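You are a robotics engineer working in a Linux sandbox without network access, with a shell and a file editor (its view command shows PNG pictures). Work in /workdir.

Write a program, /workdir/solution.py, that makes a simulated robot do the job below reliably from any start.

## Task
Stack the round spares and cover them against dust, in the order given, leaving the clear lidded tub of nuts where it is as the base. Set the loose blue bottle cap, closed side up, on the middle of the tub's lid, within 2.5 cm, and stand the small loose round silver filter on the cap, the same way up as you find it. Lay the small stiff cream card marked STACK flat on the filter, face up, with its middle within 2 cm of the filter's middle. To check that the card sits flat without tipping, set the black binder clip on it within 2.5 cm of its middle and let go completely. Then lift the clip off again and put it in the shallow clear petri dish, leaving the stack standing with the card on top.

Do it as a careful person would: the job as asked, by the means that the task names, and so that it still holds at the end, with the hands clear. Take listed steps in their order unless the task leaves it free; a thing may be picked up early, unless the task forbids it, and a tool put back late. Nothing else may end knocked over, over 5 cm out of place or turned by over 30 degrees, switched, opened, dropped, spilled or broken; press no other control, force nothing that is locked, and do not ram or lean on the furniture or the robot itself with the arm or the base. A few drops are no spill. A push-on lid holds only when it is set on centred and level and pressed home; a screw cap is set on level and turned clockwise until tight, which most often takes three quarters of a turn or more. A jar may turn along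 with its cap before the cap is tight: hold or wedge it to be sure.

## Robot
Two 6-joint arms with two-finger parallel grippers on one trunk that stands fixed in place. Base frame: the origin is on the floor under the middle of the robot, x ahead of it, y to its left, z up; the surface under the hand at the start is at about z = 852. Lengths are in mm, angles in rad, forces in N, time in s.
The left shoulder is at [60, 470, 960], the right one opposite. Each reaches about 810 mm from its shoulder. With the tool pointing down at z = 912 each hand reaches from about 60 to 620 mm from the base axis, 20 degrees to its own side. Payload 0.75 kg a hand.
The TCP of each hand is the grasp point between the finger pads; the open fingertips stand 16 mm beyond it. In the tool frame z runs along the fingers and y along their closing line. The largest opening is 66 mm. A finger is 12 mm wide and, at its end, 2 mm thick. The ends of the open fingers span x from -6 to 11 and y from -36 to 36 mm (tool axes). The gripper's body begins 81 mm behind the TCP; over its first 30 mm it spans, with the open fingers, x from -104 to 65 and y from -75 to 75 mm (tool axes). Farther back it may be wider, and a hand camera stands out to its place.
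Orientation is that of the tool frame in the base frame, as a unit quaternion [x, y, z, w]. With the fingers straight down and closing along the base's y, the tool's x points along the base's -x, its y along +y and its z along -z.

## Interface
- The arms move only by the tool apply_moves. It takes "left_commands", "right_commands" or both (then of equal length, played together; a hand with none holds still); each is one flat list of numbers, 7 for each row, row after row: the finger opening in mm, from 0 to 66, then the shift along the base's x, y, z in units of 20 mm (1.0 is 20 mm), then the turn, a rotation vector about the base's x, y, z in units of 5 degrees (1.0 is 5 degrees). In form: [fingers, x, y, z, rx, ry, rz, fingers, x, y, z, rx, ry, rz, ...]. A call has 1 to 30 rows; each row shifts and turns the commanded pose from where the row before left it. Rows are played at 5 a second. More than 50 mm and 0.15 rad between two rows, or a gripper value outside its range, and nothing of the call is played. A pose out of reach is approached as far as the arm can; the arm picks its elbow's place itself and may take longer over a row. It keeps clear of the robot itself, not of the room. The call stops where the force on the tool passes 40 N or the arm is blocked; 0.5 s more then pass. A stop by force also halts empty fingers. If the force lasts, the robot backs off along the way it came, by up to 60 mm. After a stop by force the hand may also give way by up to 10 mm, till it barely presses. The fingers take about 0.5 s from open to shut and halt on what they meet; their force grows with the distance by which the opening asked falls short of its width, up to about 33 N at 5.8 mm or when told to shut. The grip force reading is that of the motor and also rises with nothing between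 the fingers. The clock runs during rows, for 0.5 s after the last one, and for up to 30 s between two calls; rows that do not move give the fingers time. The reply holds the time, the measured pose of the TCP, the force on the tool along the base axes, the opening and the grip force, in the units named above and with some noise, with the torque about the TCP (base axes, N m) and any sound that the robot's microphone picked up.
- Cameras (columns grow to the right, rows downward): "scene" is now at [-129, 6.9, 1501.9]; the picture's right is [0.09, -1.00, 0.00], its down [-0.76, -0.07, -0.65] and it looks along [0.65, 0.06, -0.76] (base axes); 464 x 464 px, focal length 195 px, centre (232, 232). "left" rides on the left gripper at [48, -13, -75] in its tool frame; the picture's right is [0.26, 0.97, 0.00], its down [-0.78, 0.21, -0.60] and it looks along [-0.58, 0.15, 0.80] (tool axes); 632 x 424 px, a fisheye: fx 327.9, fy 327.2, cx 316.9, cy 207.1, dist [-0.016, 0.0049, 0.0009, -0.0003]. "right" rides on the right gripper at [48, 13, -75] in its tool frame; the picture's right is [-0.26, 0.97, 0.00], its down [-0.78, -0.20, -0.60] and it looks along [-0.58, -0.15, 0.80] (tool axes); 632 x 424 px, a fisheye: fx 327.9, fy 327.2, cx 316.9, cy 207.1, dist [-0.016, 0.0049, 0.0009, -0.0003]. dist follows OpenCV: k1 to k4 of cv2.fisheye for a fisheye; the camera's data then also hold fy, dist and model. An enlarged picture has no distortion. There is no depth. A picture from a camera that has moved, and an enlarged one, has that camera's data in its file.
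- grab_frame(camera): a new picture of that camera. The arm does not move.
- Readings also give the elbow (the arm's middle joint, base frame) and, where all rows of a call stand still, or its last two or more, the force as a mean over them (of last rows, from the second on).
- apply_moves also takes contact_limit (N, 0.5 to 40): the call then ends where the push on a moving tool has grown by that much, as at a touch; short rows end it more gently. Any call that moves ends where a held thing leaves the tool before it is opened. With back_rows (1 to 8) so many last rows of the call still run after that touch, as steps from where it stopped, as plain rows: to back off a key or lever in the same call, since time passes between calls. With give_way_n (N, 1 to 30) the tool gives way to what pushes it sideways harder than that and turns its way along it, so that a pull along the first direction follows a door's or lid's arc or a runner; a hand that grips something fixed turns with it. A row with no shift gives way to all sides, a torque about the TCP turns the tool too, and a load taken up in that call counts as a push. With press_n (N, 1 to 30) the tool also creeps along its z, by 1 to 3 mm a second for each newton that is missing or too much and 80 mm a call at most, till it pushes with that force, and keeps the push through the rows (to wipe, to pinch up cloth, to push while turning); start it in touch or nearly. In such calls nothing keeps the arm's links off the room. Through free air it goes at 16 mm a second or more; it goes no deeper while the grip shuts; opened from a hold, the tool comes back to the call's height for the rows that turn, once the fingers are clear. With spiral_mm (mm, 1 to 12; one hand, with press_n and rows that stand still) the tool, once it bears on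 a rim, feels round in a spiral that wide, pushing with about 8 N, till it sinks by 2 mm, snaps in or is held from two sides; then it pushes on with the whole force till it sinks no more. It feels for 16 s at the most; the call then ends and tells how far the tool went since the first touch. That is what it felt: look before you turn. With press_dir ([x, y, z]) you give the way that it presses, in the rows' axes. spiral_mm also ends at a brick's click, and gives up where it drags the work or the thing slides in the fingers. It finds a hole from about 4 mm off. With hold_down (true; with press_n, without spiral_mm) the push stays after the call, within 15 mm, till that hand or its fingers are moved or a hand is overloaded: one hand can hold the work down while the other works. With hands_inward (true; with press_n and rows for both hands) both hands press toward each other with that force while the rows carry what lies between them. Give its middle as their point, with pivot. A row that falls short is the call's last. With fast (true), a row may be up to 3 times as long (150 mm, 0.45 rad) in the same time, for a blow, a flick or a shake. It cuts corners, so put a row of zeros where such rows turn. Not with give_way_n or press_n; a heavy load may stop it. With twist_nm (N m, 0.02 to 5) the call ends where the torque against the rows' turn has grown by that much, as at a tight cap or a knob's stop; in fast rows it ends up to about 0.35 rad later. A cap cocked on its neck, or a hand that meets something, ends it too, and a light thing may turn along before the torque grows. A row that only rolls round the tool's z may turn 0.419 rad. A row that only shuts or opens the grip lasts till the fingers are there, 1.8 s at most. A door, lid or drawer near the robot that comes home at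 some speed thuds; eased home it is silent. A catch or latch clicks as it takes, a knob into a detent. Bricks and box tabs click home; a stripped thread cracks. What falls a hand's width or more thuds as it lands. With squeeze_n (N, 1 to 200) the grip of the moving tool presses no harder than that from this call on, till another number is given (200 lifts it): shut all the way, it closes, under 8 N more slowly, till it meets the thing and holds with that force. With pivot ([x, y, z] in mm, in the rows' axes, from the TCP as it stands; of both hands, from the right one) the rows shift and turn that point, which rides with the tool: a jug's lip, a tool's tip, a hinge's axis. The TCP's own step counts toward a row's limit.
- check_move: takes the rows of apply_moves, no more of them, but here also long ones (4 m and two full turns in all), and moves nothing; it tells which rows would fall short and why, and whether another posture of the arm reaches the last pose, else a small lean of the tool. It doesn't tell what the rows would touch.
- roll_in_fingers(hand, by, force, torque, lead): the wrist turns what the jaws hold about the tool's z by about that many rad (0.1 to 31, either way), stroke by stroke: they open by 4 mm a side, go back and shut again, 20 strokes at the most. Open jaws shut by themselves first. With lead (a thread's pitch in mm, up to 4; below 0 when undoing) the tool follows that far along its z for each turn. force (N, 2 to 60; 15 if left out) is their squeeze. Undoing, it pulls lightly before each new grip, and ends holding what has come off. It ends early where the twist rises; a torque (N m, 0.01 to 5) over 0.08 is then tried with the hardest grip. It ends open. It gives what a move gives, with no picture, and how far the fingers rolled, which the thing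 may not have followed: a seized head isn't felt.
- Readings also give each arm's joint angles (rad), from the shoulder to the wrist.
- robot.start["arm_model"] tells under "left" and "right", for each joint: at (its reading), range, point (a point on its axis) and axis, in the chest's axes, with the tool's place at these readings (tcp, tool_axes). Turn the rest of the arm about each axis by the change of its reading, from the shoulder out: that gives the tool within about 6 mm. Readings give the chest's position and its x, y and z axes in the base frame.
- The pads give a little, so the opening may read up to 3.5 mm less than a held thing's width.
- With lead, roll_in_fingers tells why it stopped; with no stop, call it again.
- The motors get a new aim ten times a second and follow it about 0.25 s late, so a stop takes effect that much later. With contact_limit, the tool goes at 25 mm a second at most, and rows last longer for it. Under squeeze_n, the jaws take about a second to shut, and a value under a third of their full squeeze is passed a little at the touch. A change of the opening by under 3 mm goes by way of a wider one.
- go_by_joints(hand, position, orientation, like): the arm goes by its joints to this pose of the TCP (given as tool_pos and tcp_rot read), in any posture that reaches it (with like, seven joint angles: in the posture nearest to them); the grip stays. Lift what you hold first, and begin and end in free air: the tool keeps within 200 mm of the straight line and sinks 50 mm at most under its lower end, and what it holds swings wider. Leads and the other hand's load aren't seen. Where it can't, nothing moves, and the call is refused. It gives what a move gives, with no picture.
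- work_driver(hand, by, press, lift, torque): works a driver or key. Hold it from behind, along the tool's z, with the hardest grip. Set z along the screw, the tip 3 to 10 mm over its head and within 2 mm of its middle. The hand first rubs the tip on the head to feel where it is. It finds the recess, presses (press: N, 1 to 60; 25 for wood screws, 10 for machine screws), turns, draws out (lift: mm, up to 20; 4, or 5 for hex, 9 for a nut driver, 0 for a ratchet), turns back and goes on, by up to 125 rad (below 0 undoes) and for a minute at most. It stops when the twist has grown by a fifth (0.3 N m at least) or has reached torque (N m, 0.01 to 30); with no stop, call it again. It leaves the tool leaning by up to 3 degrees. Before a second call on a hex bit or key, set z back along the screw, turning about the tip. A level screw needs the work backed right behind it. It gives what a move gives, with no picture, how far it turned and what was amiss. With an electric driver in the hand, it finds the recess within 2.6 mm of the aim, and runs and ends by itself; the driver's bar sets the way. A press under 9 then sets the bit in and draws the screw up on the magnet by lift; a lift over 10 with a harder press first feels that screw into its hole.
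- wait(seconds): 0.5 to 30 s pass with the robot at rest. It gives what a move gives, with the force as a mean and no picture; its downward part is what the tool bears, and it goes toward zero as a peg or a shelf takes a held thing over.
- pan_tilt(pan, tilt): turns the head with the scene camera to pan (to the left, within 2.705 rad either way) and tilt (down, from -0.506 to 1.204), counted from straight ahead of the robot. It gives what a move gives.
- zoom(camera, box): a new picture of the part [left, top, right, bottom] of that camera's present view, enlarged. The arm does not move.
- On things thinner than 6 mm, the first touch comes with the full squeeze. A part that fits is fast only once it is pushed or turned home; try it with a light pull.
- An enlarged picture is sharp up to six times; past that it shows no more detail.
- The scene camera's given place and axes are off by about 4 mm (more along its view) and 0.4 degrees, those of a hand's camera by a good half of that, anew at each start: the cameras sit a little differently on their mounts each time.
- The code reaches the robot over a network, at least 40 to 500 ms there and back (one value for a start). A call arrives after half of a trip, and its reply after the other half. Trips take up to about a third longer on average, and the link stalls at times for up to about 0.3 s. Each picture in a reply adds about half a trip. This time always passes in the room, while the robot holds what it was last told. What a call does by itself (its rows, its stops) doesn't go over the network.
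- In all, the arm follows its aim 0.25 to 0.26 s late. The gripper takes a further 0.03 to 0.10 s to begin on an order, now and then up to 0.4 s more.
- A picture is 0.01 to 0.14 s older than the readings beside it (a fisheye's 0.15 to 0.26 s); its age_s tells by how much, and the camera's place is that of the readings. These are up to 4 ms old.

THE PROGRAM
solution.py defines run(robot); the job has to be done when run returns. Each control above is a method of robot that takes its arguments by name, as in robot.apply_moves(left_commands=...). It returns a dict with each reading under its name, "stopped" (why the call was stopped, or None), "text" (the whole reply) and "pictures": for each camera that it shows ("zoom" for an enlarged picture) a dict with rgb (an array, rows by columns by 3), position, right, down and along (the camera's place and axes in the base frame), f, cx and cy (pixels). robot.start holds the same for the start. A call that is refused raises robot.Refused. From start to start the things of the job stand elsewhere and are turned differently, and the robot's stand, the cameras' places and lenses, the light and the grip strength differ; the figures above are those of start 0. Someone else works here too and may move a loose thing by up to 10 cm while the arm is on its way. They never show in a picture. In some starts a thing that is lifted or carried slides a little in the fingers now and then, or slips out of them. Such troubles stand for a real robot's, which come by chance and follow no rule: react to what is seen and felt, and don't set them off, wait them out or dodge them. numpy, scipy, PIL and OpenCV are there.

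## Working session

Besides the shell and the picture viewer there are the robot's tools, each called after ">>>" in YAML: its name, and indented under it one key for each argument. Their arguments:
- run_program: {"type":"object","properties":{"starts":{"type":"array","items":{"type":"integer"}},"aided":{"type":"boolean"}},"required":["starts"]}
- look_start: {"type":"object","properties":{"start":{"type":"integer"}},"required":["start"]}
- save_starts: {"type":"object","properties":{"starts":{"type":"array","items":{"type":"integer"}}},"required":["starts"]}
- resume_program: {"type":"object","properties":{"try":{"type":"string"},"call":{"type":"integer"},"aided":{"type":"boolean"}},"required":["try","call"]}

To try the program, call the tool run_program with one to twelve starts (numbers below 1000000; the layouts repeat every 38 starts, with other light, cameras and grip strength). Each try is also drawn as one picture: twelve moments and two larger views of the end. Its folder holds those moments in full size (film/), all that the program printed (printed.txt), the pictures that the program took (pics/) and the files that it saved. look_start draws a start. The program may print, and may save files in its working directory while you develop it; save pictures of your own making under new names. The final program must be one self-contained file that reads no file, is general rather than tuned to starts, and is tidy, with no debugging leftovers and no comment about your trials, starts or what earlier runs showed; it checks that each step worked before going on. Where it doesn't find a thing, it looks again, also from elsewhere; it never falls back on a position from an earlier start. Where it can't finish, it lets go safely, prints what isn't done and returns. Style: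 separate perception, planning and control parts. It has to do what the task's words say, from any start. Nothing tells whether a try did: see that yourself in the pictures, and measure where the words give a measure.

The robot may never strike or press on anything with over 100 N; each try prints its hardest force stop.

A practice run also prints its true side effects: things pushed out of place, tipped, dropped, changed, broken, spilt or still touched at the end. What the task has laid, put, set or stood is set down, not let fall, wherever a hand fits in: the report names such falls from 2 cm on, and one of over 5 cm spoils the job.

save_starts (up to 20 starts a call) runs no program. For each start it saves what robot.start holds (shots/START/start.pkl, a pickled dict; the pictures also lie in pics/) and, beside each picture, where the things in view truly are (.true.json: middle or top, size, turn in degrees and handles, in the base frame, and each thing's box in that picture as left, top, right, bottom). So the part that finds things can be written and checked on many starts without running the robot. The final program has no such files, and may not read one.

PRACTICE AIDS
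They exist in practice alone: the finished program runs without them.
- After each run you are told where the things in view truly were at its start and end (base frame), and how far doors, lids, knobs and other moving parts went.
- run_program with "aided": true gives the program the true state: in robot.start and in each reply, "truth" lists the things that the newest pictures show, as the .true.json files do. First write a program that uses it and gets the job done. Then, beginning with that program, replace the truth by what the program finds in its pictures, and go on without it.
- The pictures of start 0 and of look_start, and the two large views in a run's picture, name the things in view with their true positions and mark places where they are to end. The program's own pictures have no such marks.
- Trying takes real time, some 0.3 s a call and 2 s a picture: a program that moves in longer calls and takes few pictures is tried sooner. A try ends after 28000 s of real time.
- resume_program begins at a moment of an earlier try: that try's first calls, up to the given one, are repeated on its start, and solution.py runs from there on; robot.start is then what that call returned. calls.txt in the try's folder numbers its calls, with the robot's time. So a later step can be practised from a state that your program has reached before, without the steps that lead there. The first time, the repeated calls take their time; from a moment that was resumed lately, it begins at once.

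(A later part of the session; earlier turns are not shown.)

>>> run_program:
  starts: [0,1,2,7,9,12,21,53]
  aided: true

```text
start 0: the program ran to its end; ended at 412 s after 198 calls; force stops 0; side effects: none; picture: runs/014_start0/film.png
truly, at the start (base frame, mm): cap middle [600.0, 250.0, 865.0], turned -90.0 degrees; tub lid middle [581.0, 148.0, 973.0], turned 81.0 degrees; spare filter middle [495.0, 333.0, 863.0], turned -175.0 degrees; sample card middle [420.0, -205.0, 918.0], turned -90.0 degrees; binder clip middle [483.0, -32.0, 858.0], turned 76.0 degrees; weighing dish top [333.0, 158.0, 856.0], turned -134.0 degrees; petri dish middle [333.0, 158.0, 859.0], turned -134.0 degrees; box of nitrile gloves middle [420.0, -270.0, 885.0], turned -90.0 degrees; clip jaw middle [483.0, -31.0, 864.0], turned to -0.0 degrees (shut 0.0, open 35.0); tub of tube nuts middle [581.0, 148.0, 911.0], turned 81.0 degrees; mains connector middle [554.0, -61.0, 860.0], turned 0.0 degrees; result slip middle [547.0, -290.0, 852.0], its own corners [[522.0, -210.0, 852.0], [522.0, -370.0, 852.0], [572.0, -370.0, 853.0], [572.0, -210.0, 852.0]], 100% lying open; tool drawer middle [443.0, 220.0, 719.0], slid to 0.0 (shut 0.0, open 360.0); pen middle [587.0, -300.0, 857.0], turned -90.0 degrees
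truly, at the end (base frame, mm): cap middle [582.0, 147.0, 987.0], turned -54.0 degrees; tub lid middle [580.0, 149.0, 973.0], turned 81.0 degrees; spare filter middle [581.0, 148.0, 1011.0], turned -154.0 degrees; sample card middle [579.0, 148.0, 1023.0], turned -15.0 degrees; binder clip middle [333.0, 153.0, 862.0], turned 7.0 degrees; weighing dish top [332.0, 161.0, 856.0], turned -134.0 degrees; box of nitrile gloves middle [420.0, -270.0, 885.0], turned -90.0 degrees; left toolbox latch middle [582.0, -389.0, 991.0], turned to -0.0 degrees (shut 0.0, open 100.0); right lid latch middle [298.0, 685.0, 978.0], turned to 90.0 degrees (shut 0.0, open 90.0); clip jaw middle [333.0, 154.0, 868.0], turned to -0.0 degrees (shut 0.0, open 35.0); petri dish middle [332.0, 161.0, 859.0], turned -134.0 degrees
truly, parts that move: clip jaw turns from 0 (shut) to 35 (open) degrees: -0 at the start, -0 to -0 on the way, -0 at the end; tool drawer slides from 0 (shut) to 360 (open) mm: 0 at the start, 0 to 0 on the way, 0 at the end; right lid latch turns from 0 (shut) to 90 (open) degrees: 90 at the start, 90 to 90 on the way, 90 at the end; left toolbox latch turns from 0 (shut) to 100 (open) degrees: -0 at the start, -0 to -0 on the way, -0 at the end; toolbox lid turns from 0 (shut) to 105 (open) degrees: -0 at the start, -0 to -0 on the way, -0 at the end
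The stack stands with the card on top, and the clip is in the dish.

start 1: the program ran to its end; ended at 1030 s after 490 calls; force stops 0; side effects: none; picture: runs/014_start1/film.png
truly, at the start (base frame, mm): cap middle [600.0, 200.0, 865.0], turned -90.0 degrees; tub lid middle [635.0, 54.0, 973.0], turned 50.0 degrees; spare filter middle [392.0, 239.0, 863.0], turned -124.0 degrees; sample card middle [420.0, -255.0, 918.0], turned -90.0 degrees; binder clip middle [498.0, -122.0, 858.0], turned -145.0 degrees; weighing dish top [402.0, 94.0, 856.0], turned 49.0 degrees; read key middle [293.0, 755.0, 1128.0], slid to -0.0 (shut 0.0, open 2.0); span key middle [294.0, 792.0, 1128.0], slid to -0.0 (shut 0.0, open 2.0); pump button middle [274.0, 697.0, 1042.0], slid to -0.0 (shut 0.0, open 2.0); print button middle [275.0, 792.0, 1042.0], slid to -0.0 (shut 0.0, open 2.0); ignite key middle [295.0, 867.0, 1128.0], slid to -0.0 (shut 0.0, open 2.0); analyser lid middle [330.0, 882.0, 1181.0], turned to 183.5 degrees (shut 0.0, open 184.0); printer flap middle [273.0, 745.0, 985.0], turned to 0.0 degrees (shut 0.0, open 80.0); right lid latch middle [298.0, 635.0, 978.0], turned to 90.0 degrees (shut 0.0, open 90.0); power button middle [275.0, 763.0, 914.0], slid to -0.0 (shut 0.0, open 2.0); clip jaw middle [498.0, -123.0, 864.0], turned to -0.0 degrees (shut 0.0, open 35.0)
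truly, at the end (base frame, mm): cap middle [625.0, 62.0, 987.0], turned -78.0 degrees; tub lid middle [634.0, 54.0, 973.0], turned 50.0 degrees; spare filter middle [625.0, 62.0, 1011.0], turned -88.0 degrees; sample card middle [624.0, 63.0, 1023.0], turned -59.0 degrees; binder clip middle [454.0, -99.0, 858.0], turned -122.0 degrees; weighing dish top [402.0, 94.0, 856.0], turned 49.0 degrees; right lid latch middle [298.0, 635.0, 978.0], turned to 90.0 degrees (shut 0.0, open 90.0); box of nitrile gloves middle [420.0, -320.0, 885.0], turned -90.0 degrees; left toolbox latch middle [582.0, -439.0, 991.0], turned to -0.0 degrees (shut 0.0, open 100.0); printer flap middle [273.0, 745.0, 985.0], turned to 0.0 degrees (shut 0.0, open 80.0)
truly, parts that move: read key slides from 0 (shut) to 2 (open) mm: -0 at the start, -0 to -0 on the way, -0 at the end; span key slides from 0 (shut) to 2 (open) mm: -0 at the start, -0 to -0 on the way, -0 at the end; pump button slides from 0 (shut) to 2 (open) mm: -0 at the start, -0 to -0 on the way, -0 at the end; print button slides from 0 (shut) to 2 (open) mm: -0 at the start, -0 to -0 on the way, -0 at the end; ignite key slides from 0 (shut) to 2 (open) mm: -0 at the start, -0 to -0 on the way, -0 at the end; analyser lid turns from 0 (shut) to 184 (open) degrees: 183.5 at the start, 183.5 to 183.5 on the way, 183.5 at the end; printer flap turns from 0 (shut) to 80 (open) degrees: 0 at the start, 0 to 0 on the way, 0 at the end; right lid latch turns from 0 (shut) to 90 (open) degrees: 90 at the start, 90 to 90 on the way, 90 at the end
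the clip could not be set on the card as it was held; trying again
the clip could not be set on the card as it was held; trying again
the clip could not be set on the card as it was held; trying again
the clip could not be set on the card as it was held; trying again
the clip could not be set on the card as it was held; trying again
the clip could not be set on the card as it was held; trying again
the clip could not be set on the card as it was held; trying again
the clip could not be set on the card as it was held; trying again
the clip could not be set on the card as it was held; trying again
the clip could not be set on the card as it was held; trying again
the clip could not be set on the card as it was held; trying again
Stopped: the clip could not be set on the card as it was held
Not done: the clip on the card
Not done: the clip on the dish

start 2: the program ran to its end; ended at 320 s after 163 calls; force stops 0; side effects: sample card is still touched; sample card doesn't lie flat; picture: runs/014_start2/film.png
truly, at the start (base frame, mm): cap middle [600.0, 250.0, 865.0], turned -90.0 degrees; tub lid middle [435.0, 42.0, 973.0], turned 167.0 degrees; spare filter middle [424.0, 308.0, 863.0], turned 78.0 degrees; sample card middle [420.0, -205.0, 918.0], turned -90.0 degrees; binder clip middle [481.0, -87.0, 858.0], turned 51.0 degrees; weighing dish top [454.0, 217.0, 856.0], turned 18.0 degrees; tub of tube nuts middle [435.0, 42.0, 911.0], turned 167.0 degrees; petri dish middle [454.0, 217.0, 859.0], turned 18.0 degrees; clip jaw middle [480.0, -86.0, 864.0], turned to -0.0 degrees (shut 0.0, open 35.0); box of nitrile gloves middle [420.0, -270.0, 885.0], turned -90.0 degrees; mains connector middle [554.0, -61.0, 860.0], turned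 0.0 degrees; tool drawer middle [443.0, 220.0, 719.0], slid to 0.0 (shut 0.0, open 360.0); result slip middle [547.0, -290.0, 852.0], its own corners [[522.0, -210.0, 852.0], [522.0, -370.0, 852.0], [572.0, -370.0, 853.0], [572.0, -210.0, 852.0]], 100% lying open; left toolbox latch middle [582.0, -389.0, 991.0], turned to -0.0 degrees (shut 0.0, open 100.0); pen middle [587.0, -300.0, 857.0], turned -90.0 degrees; calibration record middle [662.0, -97.0, 852.0], its own corners [[588.0, 8.0, 852.0], [588.0, -202.0, 852.0], [736.0, -202.0, 852.0], [736.0, 8.0, 853.0]], 100% lying open
truly, at the end (base frame, mm): cap middle [436.0, 43.0, 987.0], turned -127.0 degrees; tub lid middle [432.0, 45.0, 973.0], turned 167.0 degrees; spare filter middle [435.0, 43.0, 1011.0], turned 71.0 degrees; sample card middle [414.0, -212.0, 971.0], turned -94.0 degrees; binder clip middle [350.0, -83.0, 858.0], turned -124.0 degrees; weighing dish top [454.0, 217.0, 856.0], turned 18.0 degrees; clip jaw middle [351.0, -83.0, 864.0], turned to -0.0 degrees (shut 0.0, open 35.0); box of nitrile gloves middle [420.0, -270.0, 885.0], turned -90.0 degrees; tub of tube nuts middle [432.0, 45.0, 911.0], turned 167.0 degrees; tube nut middle [422.0, 28.0, 862.0], turned -170.0 degrees; mains connector middle [554.0, -61.0, 860.0], turned 0.0 degrees; tube nut middle [444.0, 30.0, 862.0], turned -147.0 degrees; tube nut middle [413.0, 49.0, 862.0], turned 167.0 degrees; tube nut middle [449.0, 52.0, 862.0], turned -124.0 degrees; tube nut middle [430.0, 64.0, 862.0], turned -101.0 degrees; result slip middle [547.0, -290.0, 852.0], its own corners [[522.0, -210.0, 852.0], [522.0, -370.0, 852.0], [572.0, -370.0, 853.0], [572.0, -210.0, 852.0]], 100% lying open
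truly, parts that move: clip jaw turns from 0 (shut) to 35 (open) degrees: -0 at the start, -0 to -0 on the way, -0 at the end; tool drawer slides from 0 (shut) to 360 (open) mm: 0 at the start, 0 to 0 on the way, 0 at the end; left toolbox latch turns from 0 (shut) to 100 (open) degrees: -0 at the start, -0 to -0 on the way, -0 at the end; right lid latch turns from 0 (shut) to 90 (open) degrees: 90 at the start, 90 to 90 on the way, 90 at the end
the card has slipped out of the fingers; trying again
Stopped: there is no clear way for the left arm
The left hand could not be cleared: there is no place to put the card down
Not done: the card on the filter
Not done: the clip on the card
Not done: the clip on the dish

start 7: the program ran to its end; ended at 611 s after 320 calls; force stops 0; side effects: none; picture: runs/014_start7/film.png
truly, at the start (base frame, mm): cap middle [650.0, 200.0, 865.0], turned -90.0 degrees; tub lid middle [620.0, 85.0, 973.0], turned -155.0 degrees; spare filter middle [504.0, 265.0, 863.0], turned 32.0 degrees; sample card middle [470.0, -255.0, 918.0], turned -90.0 degrees; weighing dish top [402.0, 49.0, 856.0], turned -121.0 degrees; read key middle [343.0, 755.0, 1128.0], slid to -0.0 (shut 0.0, open 2.0); pump button middle [324.0, 697.0, 1042.0], slid to -0.0 (shut 0.0, open 2.0); span key middle [344.0, 792.0, 1128.0], slid to -0.0 (shut 0.0, open 2.0); zero key middle [344.0, 829.0, 1128.0], slid to -0.0 (shut 0.0, open 2.0); right lid latch middle [348.0, 635.0, 978.0], turned to 90.0 degrees (shut 0.0, open 90.0); print button middle [325.0, 792.0, 1042.0], slid to -0.0 (shut 0.0, open 2.0); printer flap middle [323.0, 745.0, 985.0], turned to -0.0 degrees (shut 0.0, open 80.0); ignite key middle [345.0, 867.0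, 1128.0], slid to -0.0 (shut 0.0, open 2.0); analyser lid middle [380.0, 882.0, 1181.0], turned to 183.5 degrees (shut 0.0, open 184.0); petri dish middle [402.0, 49.0, 859.0], turned -121.0 degrees; heater switch middle [347.0, 932.0, 1134.0], turned to -11.0 degrees (shut -11.0, open 11.0)
truly, at the end (base frame, mm): cap middle [619.0, 85.0, 987.0], turned -83.0 degrees; tub lid middle [617.0, 88.0, 973.0], turned -154.0 degrees; spare filter middle [618.0, 85.0, 1011.0], turned 70.0 degrees; sample card middle [618.0, 86.0, 1023.0], turned -85.0 degrees; binder clip middle [401.0, 51.0, 862.0], turned -104.0 degrees; weighing dish top [401.0, 49.0, 856.0], turned -121.0 degrees; right lid latch middle [348.0, 635.0, 978.0], turned to 90.0 degrees (shut 0.0, open 90.0); box of nitrile gloves middle [468.0, -320.0, 885.0], turned -89.0 degrees; left toolbox latch middle [632.0, -439.0, 991.0], turned to -0.0 degrees (shut 0.0, open 100.0); printer flap middle [323.0, 745.0, 985.0], turned to -0.0 degrees (shut 0.0, open 80.0)
truly, parts that move: read key slides from 0 (shut) to 2 (open) mm: -0 at the start, -0 to -0 on the way, -0 at the end; pump button slides from 0 (shut) to 2 (open) mm: -0 at the start, -0 to -0 on the way, -0 at the end; span key slides from 0 (shut) to 2 (open) mm: -0 at the start, -0 to -0 on the way, -0 at the end; zero key slides from 0 (shut) to 2 (open) mm: -0 at the start, -0 to -0 on the way, -0 at the end; right lid latch turns from 0 (shut) to 90 (open) degrees: 90 at the start, 90 to 90 on the way, 90 at the end; print button slides from 0 (shut) to 2 (open) mm: -0 at the start, -0 to -0 on the way, -0 at the end; printer flap turns from 0 (shut) to 80 (open) degrees: -0 at the start, -0 to -0 on the way, -0 at the end; ignite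 key slides from 0 (shut) to 2 (open) mm: -0 at the start, -0 to -0 on the way, -0 at the end
the card has slipped out of the fingers; trying again
the clip could not be set on the card as it was held; trying again
the left arm was stopped: stopped in row 29 (left hand): the held thing left the tool; the commanded pose is now the measured one; trying again
the clip has slipped out of the fingers; trying again
The stack stands with the card on top, and the clip is in the dish.

start 9: the program ran to its end; ended at 400 s after 203 calls; force stops 0; side effects: none; picture: runs/014_start9/film.png
truly, at the start (base frame, mm): cap middle [650.0, 250.0, 865.0], turned -90.0 degrees; tub lid middle [577.0, 87.0, 973.0], turned 88.0 degrees; spare filter middle [576.0, 215.0, 863.0], turned -92.0 degrees; sample card middle [470.0, -205.0, 918.0], turned -90.0 degrees; binder clip middle [458.0, -117.0, 858.0], turned 174.0 degrees; weighing dish top [408.0, 24.0, 856.0], turned 45.0 degrees; pump button middle [324.0, 747.0, 1042.0], slid to -0.0 (shut 0.0, open 2.0); right lid latch middle [348.0, 685.0, 978.0], turned to 90.0 degrees (shut 0.0, open 90.0); printer flap middle [323.0, 795.0, 985.0], turned to 0.0 degrees (shut 0.0, open 80.0); clip jaw middle [458.0, -117.0, 864.0], turned to -0.0 degrees (shut 0.0, open 35.0); petri dish middle [408.0, 24.0, 859.0], turned 45.0 degrees; analyser lid middle [380.0, 932.0, 1181.0], turned to 183.5 degrees (shut 0.0, open 184.0); box of nitrile gloves middle [470.0, -270.0, 885.0], turned -90.0 degrees; dust cap middle [321.0, 946.0, 916.0], turned -91.0 degrees; right fuse cap middle [323.0, 984.0, 915.0], turned -91.0 degrees; left fuse cap middle [324.0, 1013.0, 915.0], turned -91.0 degrees
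truly, at the end (base frame, mm): cap middle [575.0, 89.0, 987.0], turned -81.0 degrees; tub lid middle [575.0, 88.0, 973.0], turned 89.0 degrees; spare filter middle [572.0, 91.0, 1011.0], turned -70.0 degrees; sample card middle [570.0, 91.0, 1023.0], turned -66.0 degrees; binder clip middle [409.0, 27.0, 862.0], turned -106.0 degrees; weighing dish top [407.0, 26.0, 856.0], turned 45.0 degrees; right lid latch middle [348.0, 685.0, 978.0], turned to 90.0 degrees (shut 0.0, open 90.0); box of nitrile gloves middle [470.0, -270.0, 885.0], turned -90.0 degrees; left toolbox latch middle [632.0, -389.0, 991.0], turned to -0.0 degrees (shut 0.0, open 100.0)
truly, parts that move: pump button slides from 0 (shut) to 2 (open) mm: -0 at the start, -0 to -0 on the way, -0 at the end; right lid latch turns from 0 (shut) to 90 (open) degrees: 90 at the start, 90 to 90 on the way, 90 at the end; printer flap turns from 0 (shut) to 80 (open) degrees: 0 at the start, 0 to 0 on the way, 0 at the end; clip jaw turns from 0 (shut) to 35 (open) degrees: -0 at the start, -0 to -0 on the way, -0 at the end; analyser lid turns from 0 (shut) to 184 (open) degrees: 183.5 at the start, 183.5 to 183.5 on the way, 183.5 at the end; left toolbox latch turns from 0 (shut) to 100 (open) degrees: -0 at the start, -0 to -0 on the way, -0 at the end; tool drawer slides from 0 (shut) to 360 (open) mm: 0 at the start, 0 to 0 on the way, 0 at the end
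The stack stands with the card on top, and the clip is in the dish.

start 12: the program ran to its end; ended at 426 s after 225 calls; force stops 0; side effects: none; picture: runs/014_start12/film.png
truly, at the start (base frame, mm): cap middle [550.0, 200.0, 865.0], turned -90.0 degrees; tub lid middle [547.0, 85.0, 973.0], turned 174.0 degrees; spare filter middle [312.0, 156.0, 863.0], turned 47.0 degrees; sample card middle [370.0, -255.0, 918.0], turned -90.0 degrees; binder clip middle [460.0, -121.0, 858.0], turned 163.0 degrees; weighing dish top [352.0, -9.0, 856.0], turned 51.0 degrees; petri dish middle [352.0, -9.0, 859.0], turned 51.0 degrees; box of nitrile gloves middle [370.0, -320.0, 885.0], turned -90.0 degrees; tub of tube nuts middle [547.0, 85.0, 911.0], turned 174.0 degrees; clip jaw middle [459.0, -122.0, 864.0], turned to -0.0 degrees (shut 0.0, open 35.0); tube nut middle [528.0, 87.0, 862.0], turned 174.0 degrees; tube nut middle [539.0, 68.0, 862.0], turned -163.0 degrees; mains connector middle [504.0, -111.0, 860.0], turned 0.0 degrees; tube nut middle [564.0, 94.0, 862.0], turned -117.0 degrees; left toolbox latch middle [532.0, -439.0, 991.0], turned to -0.0 degrees (shut 0.0, open 100.0); result slip middle [497.0, -340.0, 852.0], its own corners [[472.0, -260.0, 852.0], [472.0, -420.0, 852.0], [522.0, -420.0, 853.0], [522.0, -260.0, 852.0]], 100% lying open
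truly, at the end (base frame, mm): cap middle [546.0, 84.0, 987.0], turned -82.0 degrees; tub lid middle [545.0, 88.0, 973.0], turned 174.0 degrees; spare filter middle [546.0, 85.0, 1011.0], turned 23.0 degrees; sample card middle [545.0, 85.0, 1023.0], turned -26.0 degrees; binder clip middle [355.0, -6.0, 862.0], turned 176.0 degrees; weighing dish top [359.0, -7.0, 856.0], turned 51.0 degrees; left toolbox latch middle [532.0, -439.0, 991.0], turned to -0.0 degrees (shut 0.0, open 100.0); box of nitrile gloves middle [370.0, -320.0, 885.0], turned -90.0 degrees; right lid latch middle [248.0, 635.0, 978.0], turned to 90.0 degrees (shut 0.0, open 90.0); tube cap middle [588.0, 468.0, 953.0], turned -90.0 degrees; result slip middle [497.0, -340.0, 852.0], its own corners [[472.0, -260.0, 852.0], [472.0, -420.0, 852.0], [522.0, -420.0, 853.0], [522.0, -260.0, 852.0]], 100% lying open; mains adaptor middle [504.0, -486.0, 873.0], turned -90.0 degrees; tube cap middle [588.0, 510.0, 953.0], turned -90.0 degrees; toolbox lid middle [629.0, -560.0, 1020.0], turned to -0.0 degrees (shut 0.0, open 105.0); pen middle [537.0, -350.0, 857.0], turned -90.0 degrees; printer roll middle [512.0, 500.0, 864.0], turned -90.0 degrees
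truly, parts that move: clip jaw turns from 0 (shut) to 35 (open) degrees: -0 at the start, -0 to -0 on the way, -0 at the end; left toolbox latch turns from 0 (shut) to 100 (open) degrees: -0 at the start, -0 to -0 on the way, -0 at the end; right lid latch turns from 0 (shut) to 90 (open) degrees: 90 at the start, 90 to 90 on the way, 90 at the end; toolbox lid turns from 0 (shut) to 105 (open) degrees: -0 at the start, -0 to -0 on the way, -0 at the end; printer flap turns from 0 (shut) to 80 (open) degrees: 0 at the start, 0 to 0 on the way, 0 at the end; toolbox handle turns from 0 (shut) to 95 (open) degrees: -0 at the start, -0 to -0 on the way, -0 at the end; tool drawer slides from 0 (shut) to 360 (open) mm: 0 at the start, 0 to 0 on the way, 0 at the end
The stack stands with the card on top, and the clip is in the dish.

start 21: the program ran to its end; ended at 512 s after 260 calls; force stops 2, the hardest at 40 N; side effects: none; picture: runs/014_start21/film.png
truly, at the start (base frame, mm): cap middle [600.0, 250.0, 865.0], turned -90.0 degrees; tub lid middle [681.0, 103.0, 973.0], turned 89.0 degrees; spare filter middle [372.0, 292.0, 863.0], turned 91.0 degrees; sample card middle [420.0, -205.0, 918.0], turned -90.0 degrees; binder clip middle [633.0, -256.0, 858.0], turned -153.0 degrees; weighing dish top [347.0, 112.0, 856.0], turned 88.0 degrees; pump button middle [274.0, 747.0, 1042.0], slid to -0.0 (shut 0.0, open 2.0); right lid latch middle [298.0, 685.0, 978.0], turned to 90.0 degrees (shut 0.0, open 90.0); read key middle [293.0, 805.0, 1128.0], slid to -0.0 (shut 0.0, open 2.0); span key middle [294.0, 842.0, 1128.0], slid to -0.0 (shut 0.0, open 2.0); printer flap middle [273.0, 795.0, 985.0], turned to -0.0 degrees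 (shut 0.0, open 80.0); print button middle [275.0, 842.0, 1042.0], slid to -0.0 (shut 0.0, open 2.0); zero key middle [294.0, 879.0, 1128.0], slid to -0.0 (shut 0.0, open 2.0); power button middle [275.0, 813.0, 914.0], slid to -0.0 (shut 0.0, open 2.0); box of nitrile gloves middle [420.0, -270.0, 885.0], turned -90.0 degrees; analyser lid middle [330.0, 932.0, 1181.0], turned to 183.5 degrees (shut 0.0, open 184.0)
truly, at the end (base frame, mm): cap middle [669.0, 109.0, 987.0], turned -83.0 degrees; tub lid middle [677.0, 106.0, 973.0], turned 89.0 degrees; spare filter middle [667.0, 111.0, 1011.0], turned 48.0 degrees; sample card middle [666.0, 112.0, 1023.0], turned -60.0 degrees; binder clip middle [354.0, 107.0, 862.0], turned 77.0 degrees; weighing dish top [346.0, 109.0, 856.0], turned 89.0 degrees; box of nitrile gloves middle [420.0, -270.0, 885.0], turned -90.0 degrees; left toolbox latch middle [582.0, -389.0, 991.0], turned to -0.0 degrees (shut 0.0, open 100.0); right lid latch middle [298.0, 685.0, 978.0], turned to 90.0 degrees (shut 0.0, open 90.0); mains adaptor middle [554.0, -436.0, 873.0], turned -90.0 degrees
truly, parts that move: pump button slides from 0 (shut) to 2 (open) mm: -0 at the start, -0 to -0 on the way, -0 at the end; right lid latch turns from 0 (shut) to 90 (open) degrees: 90 at the start, 90 to 90 on the way, 90 at the end; read key slides from 0 (shut) to 2 (open) mm: -0 at the start, -0 to -0 on the way, -0 at the end; span key slides from 0 (shut) to 2 (open) mm: -0 at the start, -0 to -0 on the way, -0 at the end; printer flap turns from 0 (shut) to 80 (open) degrees: -0 at the start, -0 to -0 on the way, -0 at the end; print button slides from 0 (shut) to 2 (open) mm: -0 at the start, -0 to -0 on the way, -0 at the end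; zero key slides from 0 (shut) to 2 (open) mm: -0 at the start, -0 to -0 on the way, -0 at the end; power button slides from 0 (shut) to 2 (open) mm: -0 at the start, -0 to -0 on the way, -0 at the end
the right arm was stopped: stopped in row 10 (right hand): the force on the tool passed its limit at 40 N (the readings are from after the stop); the commanded pose is now the measured one; trying again
the right arm was stopped: stopped in row 3 (right hand): the force on the tool passed its limit at 40 N (the readings are from after the stop); the commanded pose is now the measured one; trying again
The stack stands with the card on top, and the clip is in the dish.

start 53: the program ran to its end; ended at 509 s after 241 calls; force stops 0; side effects: none; picture: runs/014_start53/film.png
truly, at the start (base frame, mm): cap middle [600.0, 250.0, 865.0], turned -90.0 degrees; tub lid middle [688.0, 87.0, 973.0], turned 66.0 degrees; spare filter middle [495.0, 336.0, 863.0], turned -67.0 degrees; sample card middle [420.0, -205.0, 918.0], turned -90.0 degrees; binder clip middle [515.0, -134.0, 858.0], turned 162.0 degrees; weighing dish top [361.0, 56.0, 856.0], turned 3.0 degrees; pump button middle [273.0, 748.0, 1042.0], slid to -0.0 (shut 0.0, open 2.0); right lid latch middle [297.0, 685.0, 978.0], turned to 90.0 degrees (shut 0.0, open 90.0); span key middle [293.0, 843.0, 1128.0], slid to -0.0 (shut 0.0, open 2.0); printer flap middle [272.0, 796.0, 985.0], turned to -0.0 degrees (shut 0.0, open 80.0); print button middle [275.0, 843.0, 1042.0], slid to -0.0 (shut 0.0, open 2.0); zero key middle [294.0, 880.0, 1128.0], slid to -0.0 (shut 0.0, open 2.0); ignite key middle [295.0, 917.0, 1128.0], slid to -0.0 (shut 0.0, open 2.0); power button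 middle [275.0, 814.0, 914.0], slid to -0.0 (shut 0.0, open 2.0); petri dish middle [361.0, 56.0, 859.0], turned 3.0 degrees; analyser lid middle [330.0, 932.0, 1181.0], turned to 183.5 degrees (shut 0.0, open 184.0)
truly, at the end (base frame, mm): cap middle [676.0, 94.0, 987.0], turned -137.0 degrees; tub lid middle [684.0, 89.0, 973.0], turned 66.0 degrees; spare filter middle [675.0, 98.0, 1011.0], turned -131.0 degrees; sample card middle [670.0, 100.0, 1023.0], turned -55.0 degrees; binder clip middle [372.0, 53.0, 862.0], turned 67.0 degrees; weighing dish top [361.0, 59.0, 856.0], turned 3.0 degrees; box of nitrile gloves middle [419.0, -271.0, 885.0], turned -90.0 degrees; left toolbox latch middle [582.0, -389.0, 991.0], turned to -0.0 degrees (shut 0.0, open 100.0); right lid latch middle [297.0, 685.0, 978.0], turned to 90.0 degrees (shut 0.0, open 90.0); mains adaptor middle [554.0, -436.0, 873.0], turned -90.0 degrees
truly, parts that move: pump button slides from 0 (shut) to 2 (open) mm: -0 at the start, -0 to -0 on the way, -0 at the end; right lid latch turns from 0 (shut) to 90 (open) degrees: 90 at the start, 90 to 90 on the way, 90 at the end; span key slides from 0 (shut) to 2 (open) mm: -0 at the start, -0 to -0 on the way, -0 at the end; printer flap turns from 0 (shut) to 80 (open) degrees: -0 at the start, -0 to -0 on the way, -0 at the end; print button slides from 0 (shut) to 2 (open) mm: -0 at the start, -0 to -0 on the way, -0 at the end; zero key slides from 0 (shut) to 2 (open) mm: -0 at the start, -0 to -0 on the way, -0 at the end; ignite key slides from 0 (shut) to 2 (open) mm: -0 at the start, -0 to -0 on the way, -0 at the end; power button slides from 0 (shut) to 2 (open) mm: -0 at the start, -0 to -0 on the way, -0 at the end
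the filter is not where it was; trying again
The stack stands with the card on top, and the clip is in the dish.
```

```bash
cd /workdir/runs && ls 014_start1 && for n in 1; do echo "== $n"; head -110 014_start$n/log.txt | tail -62 | cut -c1-210; done
```

```text
calls.txt
film
film.png
log.txt
pics
printed.txt
solution.py
views.pkl
== 1
[101 t210 v23] DONE filter cap
[101 t210 v23] TRUE done ('filter', ([625.0, 62.0, 1011.0], -88.0, 0, [1000.0, 1022.0])) ('cap', ([625.0, 62.0, 987.0], -78.0, 0, [974.0, 1000.0]))
[102 t210 v24] scene card 0.65 [-0.28 -0.15  0.  ] -0.12
[103 t210 v25] scene filter 0.70 [-0.12 -0.    0.  ] 0.00
[104 t210 v26] scene clip 0.52 [-0.71  0.84  0.  ] 1.99
[104 t210 v26] ready clip 3.60
[105 t210 v27] scene card 0.60 [0.38 0.03 0.  ] 0.16
[106 t210 v28] scene filter 0.67 [-0.02  0.01  0.  ] 0.00
[107 t210 v29] scene glove box 0.49 [ 0.34 -0.28  0.  ] 0.34
[107 t210 v29] plan card 3.20
[110 t223 v30] scene card 0.65 [-0.4  -0.88  0.  ] -0.06
[112 t228 v30] settle 0.67
[113 t228 v31] scene card 0.65 [ 0.33 -0.17  0.  ] 0.05
[114 t232 v31] eased [1.88 1.11 1.16]
[115 t236 v31] width 0.00
[118 t242 v32] TRUE lifted ('card', ([411.0, -249.0, 966.0], -90.0, 15, [949.0, 983.0])) ('filter', ([625.0, 62.0, 1011.0], -88.0, 0, [1000.0, 1022.0]))
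[119 t242 v33] held card 0.66 [ 0.46 -4.31 -1.53] [ 0.71 -0.92 -0.01] 0.00
[119 t242 v33] place card 0.53
[121 t248 v34] close cap 0.45 [-2.26 -0.4   0.64] 0.00
[122 t248 v35] held card 0.79 [-2.47 -0.03 -0.69] [0.2  0.32 0.19] 0.00
[127 t257 v35] settle 1.06
[128 t257 v36] close cap 0.60 [-1.22  1.42  0.79] 0.00
[129 t257 v37] held card 0.82 [0.6  1.03 0.14] [-0.2   0.04  0.02] 0.00
[130 t262 v37] eased [0.68 1.06 0.83]
[131 t262 v38] TRUE down ('card', ([624.0, 64.0, 1023.0], -59.0, 1, [1022.0, 1024.0])) ('filter', ([625.0, 62.0, 1011.0], -88.0, 0, [1000.0, 1022.0]))
[135 t274 v39] scene card 0.74 [-1.56  2.04  0.  ] -0.57
[135 t274 v39] DONE card filter
[135 t274 v39] TRUE done ('card', ([624.0, 63.0, 1023.0], -59.0, 0, [1022.0, 1023.0])) ('filter', ([625.0, 62.0, 1011.0], -88.0, 0, [1000.0, 1022.0]))
[136 t274 v40] scene clip 0.54 [ 0.59 -0.77  0.  ] -0.61
[137 t274 v41] scene card 0.75 [-0.09  0.04  0.  ] -0.04
[137 t274 v41] plan clip 3.71
[140 t283 v42] close clip 0.56 [-1.38  1.72  0.69] -2.36
[148 t298 v42] settle 2.34
[149 t298 v43] close clip 0.55 [-0.04  0.2   0.39] -1.55
[150 t302 v43] eased [ 0.04 -1.    6.01]
[152 t305 v43] trimmed [ 0.65 -0.47  1.87]
[154 t308 v43] width 25.50
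[157 t314 v44] TRUE lifted ('clip', ([491.0, -114.0, 892.0], -146.0, 2, [885.0, 899.0])) ('card', ([624.0, 63.0, 1023.0], -59.0, 0, [1022.0, 1023.0]))
[158 t314 v45] held clip 0.59 [ 2.81 -3.92  2.3 ] [ -0.24 -10.35  -0.17] 25.50
[158 t314 v45] place clip inf
[160 t319 v46] held clip 0.59 [ 2.42 -1.63 -0.83] [ 0.69 -1.76  0.82] 25.50
[167 t332 v46] settle 0.60
[168 t332 v47] held clip 0.58 [ 1.35 -0.34 -0.64] [0.38 0.48 0.67] 25.50
[169 t336 v47] eased [ 2.66 -1.38  1.83]
[170 t336 v48] TRUE down ('clip', ([452.0, -104.0, 861.0], -124.0, 11, [851.0, 871.0])) ('card', ([624.0, 63.0, 1023.0], -59.0, 0, [1022.0, 1023.0]))
[171 t338 v48] MISHAP the clip could not be set on the card as it was held
[172 t338 v49] TRUE mishap ('clip', ([451.0, -104.0, 858.0], -124.0, 0, [852.0, 864.0])) ('card', ([624.0, 63.0, 1023.0], -59.0, 0, [1022.0, 1023.0]))
[175 t350 v50] scene clip 0.55 [-3.9   0.78  0.  ] 4.12
[176 t350 v51] scene card 0.73 [-0.01  0.03  0.  ] -0.02
[176 t350 v51] plan clip 2.83
[178 t357 v52] close clip 0.58 [-0.27  0.75  0.23] -2.41
[179 t360 v52] settle 1.03
[180 t360 v53] close clip 0.60 [-0.7   1.11  0.47] -0.59
[181 t365 v53] eased [0.63 0.19 0.95]
[181 t365 v53] trimmed [0.63 0.19 0.95]
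[183 t369 v53] width 25.50
[186 t374 v54] TRUE lifted ('clip', ([446.0, -98.0, 892.0], -124.0, 3, [885.0, 899.0])) ('card', ([624.0, 63.0, 1023.0], -59.0, 0, [1022.0, 1023.0]))
[187 t374 v55] held clip 0.61 [ 1.72 -1.75  0.48] [ 0.1  -5.9  -0.76] 25.50
[187 t374 v55] place clip inf
[189 t378 v56] held clip 0.62 [ 2.09 -0.97 -1.92] [-0.16 -4.94  0.31] 25.50
[196 t392 v56] settle 1.73
[197 t392 v57] held clip 0.62 [-1.16  1.09 -2.41] [-0.16  7.2   0.1 ] 25.50
```

```bash
cd /workdir/runs && for n in 2; do echo "== $n"; tail -32 014_start$n/log.txt | cut -c1-230; done
```

```text
== 2
[126 t246 v34] scene card 0.80 [ 0.27 -0.1   0.  ] 0.09
[127 t246 v35] scene filter 0.76 [-0.02 -0.    0.  ] 0.00
[128 t246 v36] scene clip 0.59 [-0.51  0.55  0.  ] 0.78
[128 t246 v36] ready clip 2.67
[129 t246 v37] scene card 0.81 [-0.13  0.07  0.  ] -0.18
[130 t246 v38] scene filter 0.76 [ 0.   -0.01  0.  ] 0.00
[131 t246 v39] scene glove box 0.38 [-0.   -0.01  0.  ] -0.06
[131 t246 v39] plan card 3.93
[134 t258 v40] scene card 0.68 [-0.18 -0.01  0.  ] 0.18
[136 t263 v40] settle 0.79
[137 t263 v41] scene card 0.51 [ 1.5  -8.24  0.  ] -0.34
[139 t272 v41] eased [-0.09 -0.36  5.19]
[140 t274 v41] width 0.00
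[143 t280 v42] TRUE lifted ('card', ([422.0, -207.0, 918.0], -91.0, 0, [918.0, 918.0])) ('filter', ([435.0, 43.0, 1011.0], 71.0, 0, [1000.0, 1022.0]))
[144 t280 v43] held card 0.14 [-0.02 -3.02 -1.59] [ 0.94 -0.34 -0.03] 0.00
[145 t280 v44] held card 0.23 [-16.44   8.32  -2.82] [ 7.01 -5.07 -0.62] 0.00
[145 t280 v44] MISHAP the card has slipped out of the fingers
[146 t280 v45] TRUE mishap ('card', ([422.0, -207.0, 918.0], -91.0, 0, [918.0, 918.0])) ('filter', ([435.0, 43.0, 1011.0], 71.0, 0, [1000.0, 1022.0]))
[149 t290 v45] search card scene [(np.float64(0.73), [421.0, -205.0, 918.0]), (np.float64(0.36), [553.0, -117.0, 918.0]), (np.float64(0.36), [436.0, -205.0, 918.0])]
[150 t290 v46] scene filter 0.77 [ 0.01 -0.    0.  ] 0.00
[151 t290 v47] scene glove box 0.38 [0.03 0.13 0.  ] 0.01
[151 t290 v47] plan card 4.09
[154 t300 v48] scene card 0.66 [-0.2  -0.02  0.  ] -0.12
[156 t304 v48] settle 1.25
[157 t304 v49] scene card 0.73 [-0.81 -3.21  0.  ] -2.22
[158 t311 v49] eased [0.45 0.01 0.42]
[159 t314 v49] width 0.00
[162 t319 v50] TRUE lifted ('card', ([414.0, -212.0, 971.0], -94.0, 18, [949.0, 992.0])) ('filter', ([435.0, 43.0, 1011.0], 71.0, 0, [1000.0, 1022.0]))
[163 t319 v51] held card 0.66 [ 2.15 -9.56 -2.88] [-0.15 -1.36  0.06] 0.00
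[163 t319 v51] place card 0.59
[163 t319 v51] TROUBLE there is no clear way for the left arm
[163 t319 v51] cpu 51.44
```

```bash
cd /workdir/runs && for n in 0 2 7 9 12 21 53; do echo "== $n"; grep -E "held|TRUE (down|lifted)|MISHAP" 014_start$n/log.txt | sed -E 's/\) \(.(tub|cap|filter|card).*//' | cut -c1-150 | grep -E "clip|MISHAP"; done
```

```text
== 0
[146 t306 v44] TRUE lifted ('clip', ([484.0, -31.0, 899.0], 76.0, 3, [891.0, 906.0])
[147 t306 v45] held clip 0.60 [ 3.23 -0.78  2.98] [ 0.24 -1.98  0.4 ] 25.30
[150 t312 v47] held clip 0.67 [ 0.37 -0.22 -0.04] [-0.05 -0.17 -0.12] 25.30
[158 t323 v49] held clip 0.65 [ 0.6  -0.42  0.19] [ 0.02 -2.42  0.4 ] 25.30
[160 t328 v50] TRUE down ('clip', ([590.0, 144.0, 1029.0], 60.0, 0, [1022.0, 1035.0])
[181 t368 v57] TRUE lifted ('clip', ([587.0, 148.0, 1072.0], 61.0, 4, [1064.0, 1079.0])
[182 t368 v58] held clip 0.56 [-0.33  0.1   2.85] [ 0.43 -2.    0.77] 25.30
[186 t379 v60] held clip 0.57 [ 0.75 -7.78 -0.34] [ 0.4  -7.97 -0.42] 25.30
[190 t388 v62] held clip 0.51 [ 0.14  2.2  -0.76] [0.21 7.1  0.2 ] 25.30
[192 t393 v63] TRUE down ('clip', ([333.0, 154.0, 863.0], 7.0, 4, [855.0, 871.0])
== 2
[112 t215 v29] TRUE lifted ('clip', ([486.0, -89.0, 909.0], 51.0, 8, [900.0, 918.0])
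[113 t215 v30] held clip 0.65 [-2.41  0.98 -0.65] [ 1.35 -3.13 -1.26] 25.40
[116 t229 v31] held clip 0.73 [ 1.39 -0.12 -4.29] [-0.5  -1.38  0.34] 25.40
[120 t234 v32] held clip 0.73 [ 0.08 -0.01 -0.42] [-0.08 -0.05  0.32] 25.40
[122 t236 v33] TRUE down ('clip', ([350.0, -83.0, 858.0], -124.0, 0, [852.0, 864.0])
[145 t280 v44] MISHAP the card has slipped out of the fingers
== 7
[125 t228 v28] TRUE lifted ('clip', ([574.0, -216.0, 893.0], 56.0, 14, [882.0, 905.0])
[126 t228 v29] held clip 0.66 [-1.39  3.34  0.48] [-0.47  0.53  1.24] 25.40
[128 t233 v30] held clip 0.72 [-1.52  1.26  1.02] [ 0.11 -0.06 -0.91] 25.40
[136 t242 v31] held clip 0.68 [ 0.15 -0.04 -0.73] [ 0.36 -0.21  0.15] 25.40
[138 t245 v32] TRUE down ('clip', ([469.0, -135.0, 859.0], 34.0, 1, [853.0, 866.0])
[160 t287 v43] MISHAP the card has slipped out of the fingers
[213 t402 v61] TRUE lifted ('clip', ([467.0, -130.0, 901.0], 34.0, 3, [894.0, 909.0])
[214 t402 v62] held clip 0.56 [ 4.43 -3.7   1.76] [-0.37 -8.06 -0.84] 25.40
[216 t405 v63] held clip 0.58 [ 1.34 -1.62 -0.61] [-0.02 -0.59  0.91] 25.40
[218 t409 v64] held clip 0.56 [-0.01 -0.37 -0.54] [ 0.13  1.03 -0.09] 25.40
[220 t412 v65] TRUE down ('clip', ([441.0, -138.0, 860.0], 28.0, 8, [851.0, 870.0])
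[221 t415 v65] MISHAP the clip could not be set on the card as it was held
[238 t451 v71] TRUE lifted ('clip', ([442.0, -137.0, 899.0], 29.0, 3, [892.0, 907.0])
[239 t451 v72] held clip 0.58 [ 1.84 -0.9   1.28] [ 0.49  1.9  -0.28] 25.40
[242 t457 v74] held clip 0.64 [ 0.21 -0.15 -1.97] [0.01 1.38 0.06] 25.40
[247 t463 v76] held clip 0.54 [ 0.54 -0.21  0.43] [ 0.44 -2.19  0.47] 25.40
[249 t467 v77] TRUE down ('clip', ([626.0, 80.0, 1029.0], 52.0, 2, [1022.0, 1036.0])
[270 t508 v84] TRUE lifted ('clip', ([623.0, 85.0, 1074.0], 49.0, 3, [1066.0, 1082.0])
[271 t508 v85] held clip 0.51 [0.82 1.03 2.45] [ 0.33 -4.35  0.  ] 25.40
[272 t515 v85] MISHAP the left arm was stopped: stopped in row 29 (left hand): the held thing left the tool; the commanded pose is now the measured on
[281 t533 v90] held clip 0.28 [-0.37  0.21 -1.24] [-0.12 -1.11 -0.07] 0.00
[282 t533 v91] held clip 0.29 [-1.13  6.39 -3.25] [-1.15 10.18 -1.49] 0.00
[282 t533 v91] MISHAP the clip has slipped out of the fingers
[303 t574 v97] TRUE lifted ('clip', ([421.0, -37.0, 894.0], 166.0, 4, [887.0, 902.0])
[304 t574 v98] held clip 0.60 [ 0.39 -2.36  1.77] [0.39 0.67 0.54] 25.40
[308 t586 v100] held clip 0.61 [-1.93  0.35 -0.32] [ 1.61  0.19 -1.35] 25.40
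[312 t591 v102] held clip 0.65 [ 1.01 -0.48  0.13] [ 0.49 -0.76  0.63] 25.40
[314 t596 v103] TRUE down ('clip', ([402.0, 51.0, 862.0], -104.0, 2, [855.0, 869.0])
== 9
[156 t306 v44] TRUE lifted ('clip', ([457.0, -114.0, 897.0], -163.0, 3, [889.0, 905.0])
[157 t306 v45] held clip 0.52 [ 1.14 -0.39  2.56] [-0.   -2.17  0.26] 25.50
[160 t312 v47] held clip 0.54 [ 0.7  -0.64 -0.51] [-0.35 -1.3  -1.13] 25.50
[167 t322 v49] held clip 0.50 [-0.03  0.38  1.32] [ 0.12 -2.67 -1.57] 25.50
[169 t326 v50] TRUE down ('clip', ([573.0, 92.0, 1030.0], -121.0, 3, [1022.0, 1037.0])
[187 t363 v57] TRUE lifted ('clip', ([569.0, 96.0, 1070.0], -118.0, 3, [1062.0, 1077.0])
[188 t363 v58] held clip 0.58 [-0.17  0.77  2.18] [-0.73 -3.74  1.36] 25.50
[191 t371 v60] held clip 0.61 [ 1.44 -0.76  0.11] [-0.65 -2.28 -2.1 ] 25.50
[195 t378 v62] held clip 0.60 [-0.52  0.13 -0.92] [-0.55  4.08 -0.32] 25.50
[197 t383 v63] TRUE down ('clip', ([409.0, 26.0, 863.0], -106.0, 5, [855.0, 871.0])
== 12
[113 t210 v29] TRUE lifted ('clip', ([460.0, -117.0, 906.0], 164.0, 14, [895.0, 917.0])
[114 t210 v30] held clip 0.73 [ 0.07 -0.04  2.79] [0.03 0.15 0.32] 25.50
[116 t215 v31] held clip 0.65 [ 0.85 -1.   -2.41] [-0.62 -0.61 -0.93] 25.50
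[118 t217 v32] held clip 0.73 [-0.13  0.1   0.75] [ 0.89  1.75 -0.19] 25.50
[120 t220 v33] TRUE down ('clip', ([413.0, -113.0, 858.0], -149.0, 1, [852.0, 865.0])
[179 t344 v54] TRUE lifted ('clip', ([411.0, -114.0, 897.0], -148.0, 3, [890.0, 905.0])
[180 t344 v55] held clip 0.61 [ 1.03 -4.59 -2.1 ] [-0.47 -1.88 -0.84] 25.60
[183 t350 v57] held clip 0.65 [-2.84  2.02  1.43] [ 0.73  1.27 -0.4 ] 25.60
[187 t354 v59] held clip 0.62 [-0.6   0.13  0.34] [0.47 0.09 0.12] 25.60
[189 t358 v60] TRUE down ('clip', ([542.0, 86.0, 1029.0], -126.0, 4, [1022.0, 1036.0])
[209 t394 v67] TRUE lifted ('clip', ([534.0, 86.0, 1072.0], -120.0, 4, [1064.0, 1080.0])
[210 t394 v68] held clip 0.55 [ 0.5  -1.69  0.76] [-2.44 -4.26  0.6 ] 25.60
[214 t403 v70] held clip 0.57 [-0.   -1.58 -0.54] [-1.1   0.85 -0.12] 25.60
[217 t407 v72] held clip 0.57 [0.28 0.01 0.07] [-0.71 -0.2  -0.01] 25.60
[219 t411 v73] TRUE down ('clip', ([351.0, -6.0, 863.0], 177.0, 4, [855.0, 870.0])
== 21
[116 t227 v29] TRUE lifted ('clip', ([631.0, -256.0, 891.0], -140.0, 3, [884.0, 899.0])
[117 t227 v30] held clip 0.38 [ 2.02 -1.9   1.49] [ 0.07 -2.07 -0.18] 25.20
[118 t231 v30] MISHAP the right arm was stopped: stopped in row 10 (right hand): the force on the tool passed its limit at 40 N (the readings are from
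[120 t233 v31] MISHAP the right arm was stopped: stopped in row 3 (right hand): the force on the tool passed its limit at 40 N (the readings are from 
[123 t236 v33] held clip 0.54 [ 4.69 -5.88 -0.58] [ 1.09 -7.43  0.11] 25.20
[129 t247 v34] held clip 0.55 [-1.56  0.5   0.46] [-0.2   0.65 -0.21] 25.20
[131 t251 v35] TRUE down ('clip', ([632.0, -253.0, 860.0], -130.0, 6, [851.0, 868.0])
[149 t289 v41] TRUE lifted ('clip', ([626.0, -248.0, 893.0], -128.0, 3, [886.0, 900.0])
[150 t289 v42] held clip 0.42 [ 1.79 -0.15  0.68] [ 1.17 -2.73  1.24] 25.60
[153 t302 v43] held clip 0.46 [-0.2   3.64 -2.42] [ 0.19  0.01 -0.38] 25.60
[157 t308 v44] held clip 0.49 [ 1.13 -3.69  1.39] [ 1.26 -0.42  0.22] 25.60
[159 t312 v45] TRUE down ('clip', ([502.0, -15.0, 858.0], 16.0, 1, [851.0, 865.0])
[208 t414 v66] TRUE lifted ('clip', ([500.0, -8.0, 892.0], 16.0, 1, [886.0, 899.0])
[209 t414 v67] held clip 0.50 [1.09 1.19 0.32] [ 0.11  0.53 -0.21] 25.40
[212 t421 v69] held clip 0.54 [ 0.38 -0.42 -0.66] [0.51 2.07 0.65] 25.60
[216 t426 v71] held clip 0.56 [-1.19  0.33  0.32] [ 0.46  2.06 -0.07] 25.60
[218 t430 v72] TRUE down ('clip', ([673.0, 107.0, 1029.0], 59.0, 3, [1022.0, 1037.0])
[243 t476 v79] TRUE lifted ('clip', ([667.0, 112.0, 1066.0], 58.0, 5, [1058.0, 1074.0])
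[244 t476 v80] held clip 0.67 [-0.46  1.47  1.68] [ 0.49 -4.24  0.45] 25.40
[248 t485 v82] held clip 0.57 [-0.16  0.   -0.9 ] [ 0.29  0.36 -0.23] 25.40
[253 t492 v84] held clip 0.54 [ 1.83 -0.39  0.64] [ 0.32 -2.9   0.38] 25.40
[255 t497 v85] TRUE down ('clip', ([354.0, 109.0, 862.0], 77.0, 1, [855.0, 869.0])
== 53
[81 t168 v15] MISHAP the filter is not where it was
[131 t272 v34] TRUE lifted ('clip', ([516.0, -141.0, 899.0], 164.0, 13, [888.0, 911.0])
[132 t272 v35] held clip 0.73 [-0.17  0.63  0.46] [ 0.45 -0.74  0.41] 25.60
[135 t282 v36] held clip 0.67 [-0.5  -0.45 -0.32] [-0.03  0.08  0.1 ] 25.60
[137 t285 v37] held clip 0.71 [ 0.69  0.03 -0.75] [ 0.21 -0.93  0.03] 25.60
[139 t288 v38] TRUE down ('clip', ([375.0, -87.0, 858.0], 58.0, 0, [852.0, 864.0])
[189 t400 v59] TRUE lifted ('clip', ([368.0, -82.0, 896.0], 58.0, 3, [888.0, 903.0])
[190 t400 v60] held clip 0.58 [-1.45  1.51 -0.41] [ 0.78 -0.51  0.57] 25.60
[193 t407 v62] held clip 0.58 [-0.06 -0.18  0.09] [ 0.01 -0.97  0.08] 25.60
[197 t413 v64] held clip 0.62 [-0.32 -0.08  0.26] [ 0.02  0.71 -0.05] 25.60
[199 t417 v65] TRUE down ('clip', ([684.0, 93.0, 1030.0], 60.0, 1, [1023.0, 1036.0])
[225 t470 v72] TRUE lifted ('clip', ([677.0, 98.0, 1070.0], 60.0, 2, [1063.0, 1077.0])
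[226 t470 v73] held clip 0.60 [-1.85  1.28  0.26] [ 0.55 -0.04  0.93] 25.20
[230 t481 v75] held clip 0.55 [ 0.86 -0.24 -0.02] [ 0.37 -1.32  0.17] 25.20
[234 t488 v77] held clip 0.51 [ 0.47 -0.01  0.38] [-0.4  -1.43 -0.23] 25.20
[236 t493 v78] TRUE down ('clip', ([370.0, 52.0, 862.0], 68.0, 1, [855.0, 869.0])
```

```bash
cd /workdir/dev && cat looks.py && python3 looks.py 014_start2 40 41 42 43 48 49 50 51
```

```text
from t9 import *
SH['glove box']=BOX
d=load(sys.argv[1]+'/views.pkl'); L=d['looks']; idx=[int(a) for a in sys.argv[2:]] or range(len(L)); ims=[]
for i in idx:
    l=L[i]; v=l['view']; s=SH[l['shape']]
    im=draw(v,dots=[edges_of(v,s,l['pose'])],gamma=.8)
    if v.hidden is not None: cv2.drawContours(im,cv2.findContours(v.hidden.astype(np.uint8),0,1)[0],-1,(0,255,0),1)
    im=cv2.resize(im,(380,380),interpolation=cv2.INTER_AREA); cv2.putText(im,'%d %s %s'%(i,v.camera,s.name),(3,14),0,.5,(255,255,0),1,cv2.LINE_AA); ims.append(im)
show(ims,4)Traceback (most recent call last):
  File "/workdir/dev/looks.py", line 3, in <module>
    d=load(sys.argv[1]+'/views.pkl'); L=d['looks']; idx=[int(a) for a in sys.argv[2:]] or range(len(L)); ims=[]
  File "/workdir/dev/util.py", line 13, in load
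    return conv(pickle.load(open(f,'rb')))
                            ~~~~^^^^^^^^
FileNotFoundError: [Errno 2] No such file or directory: '014_start2/views.pkl'
```

```bash
cd /workdir/dev && sed -i "s#load(sys.argv\[1\]+#load('/workdir/runs/'+sys.argv[1]+#" looks.py && python3 looks.py 014_start2 40 41 42 43 48 49 50 51
```

```text
(no output)
```

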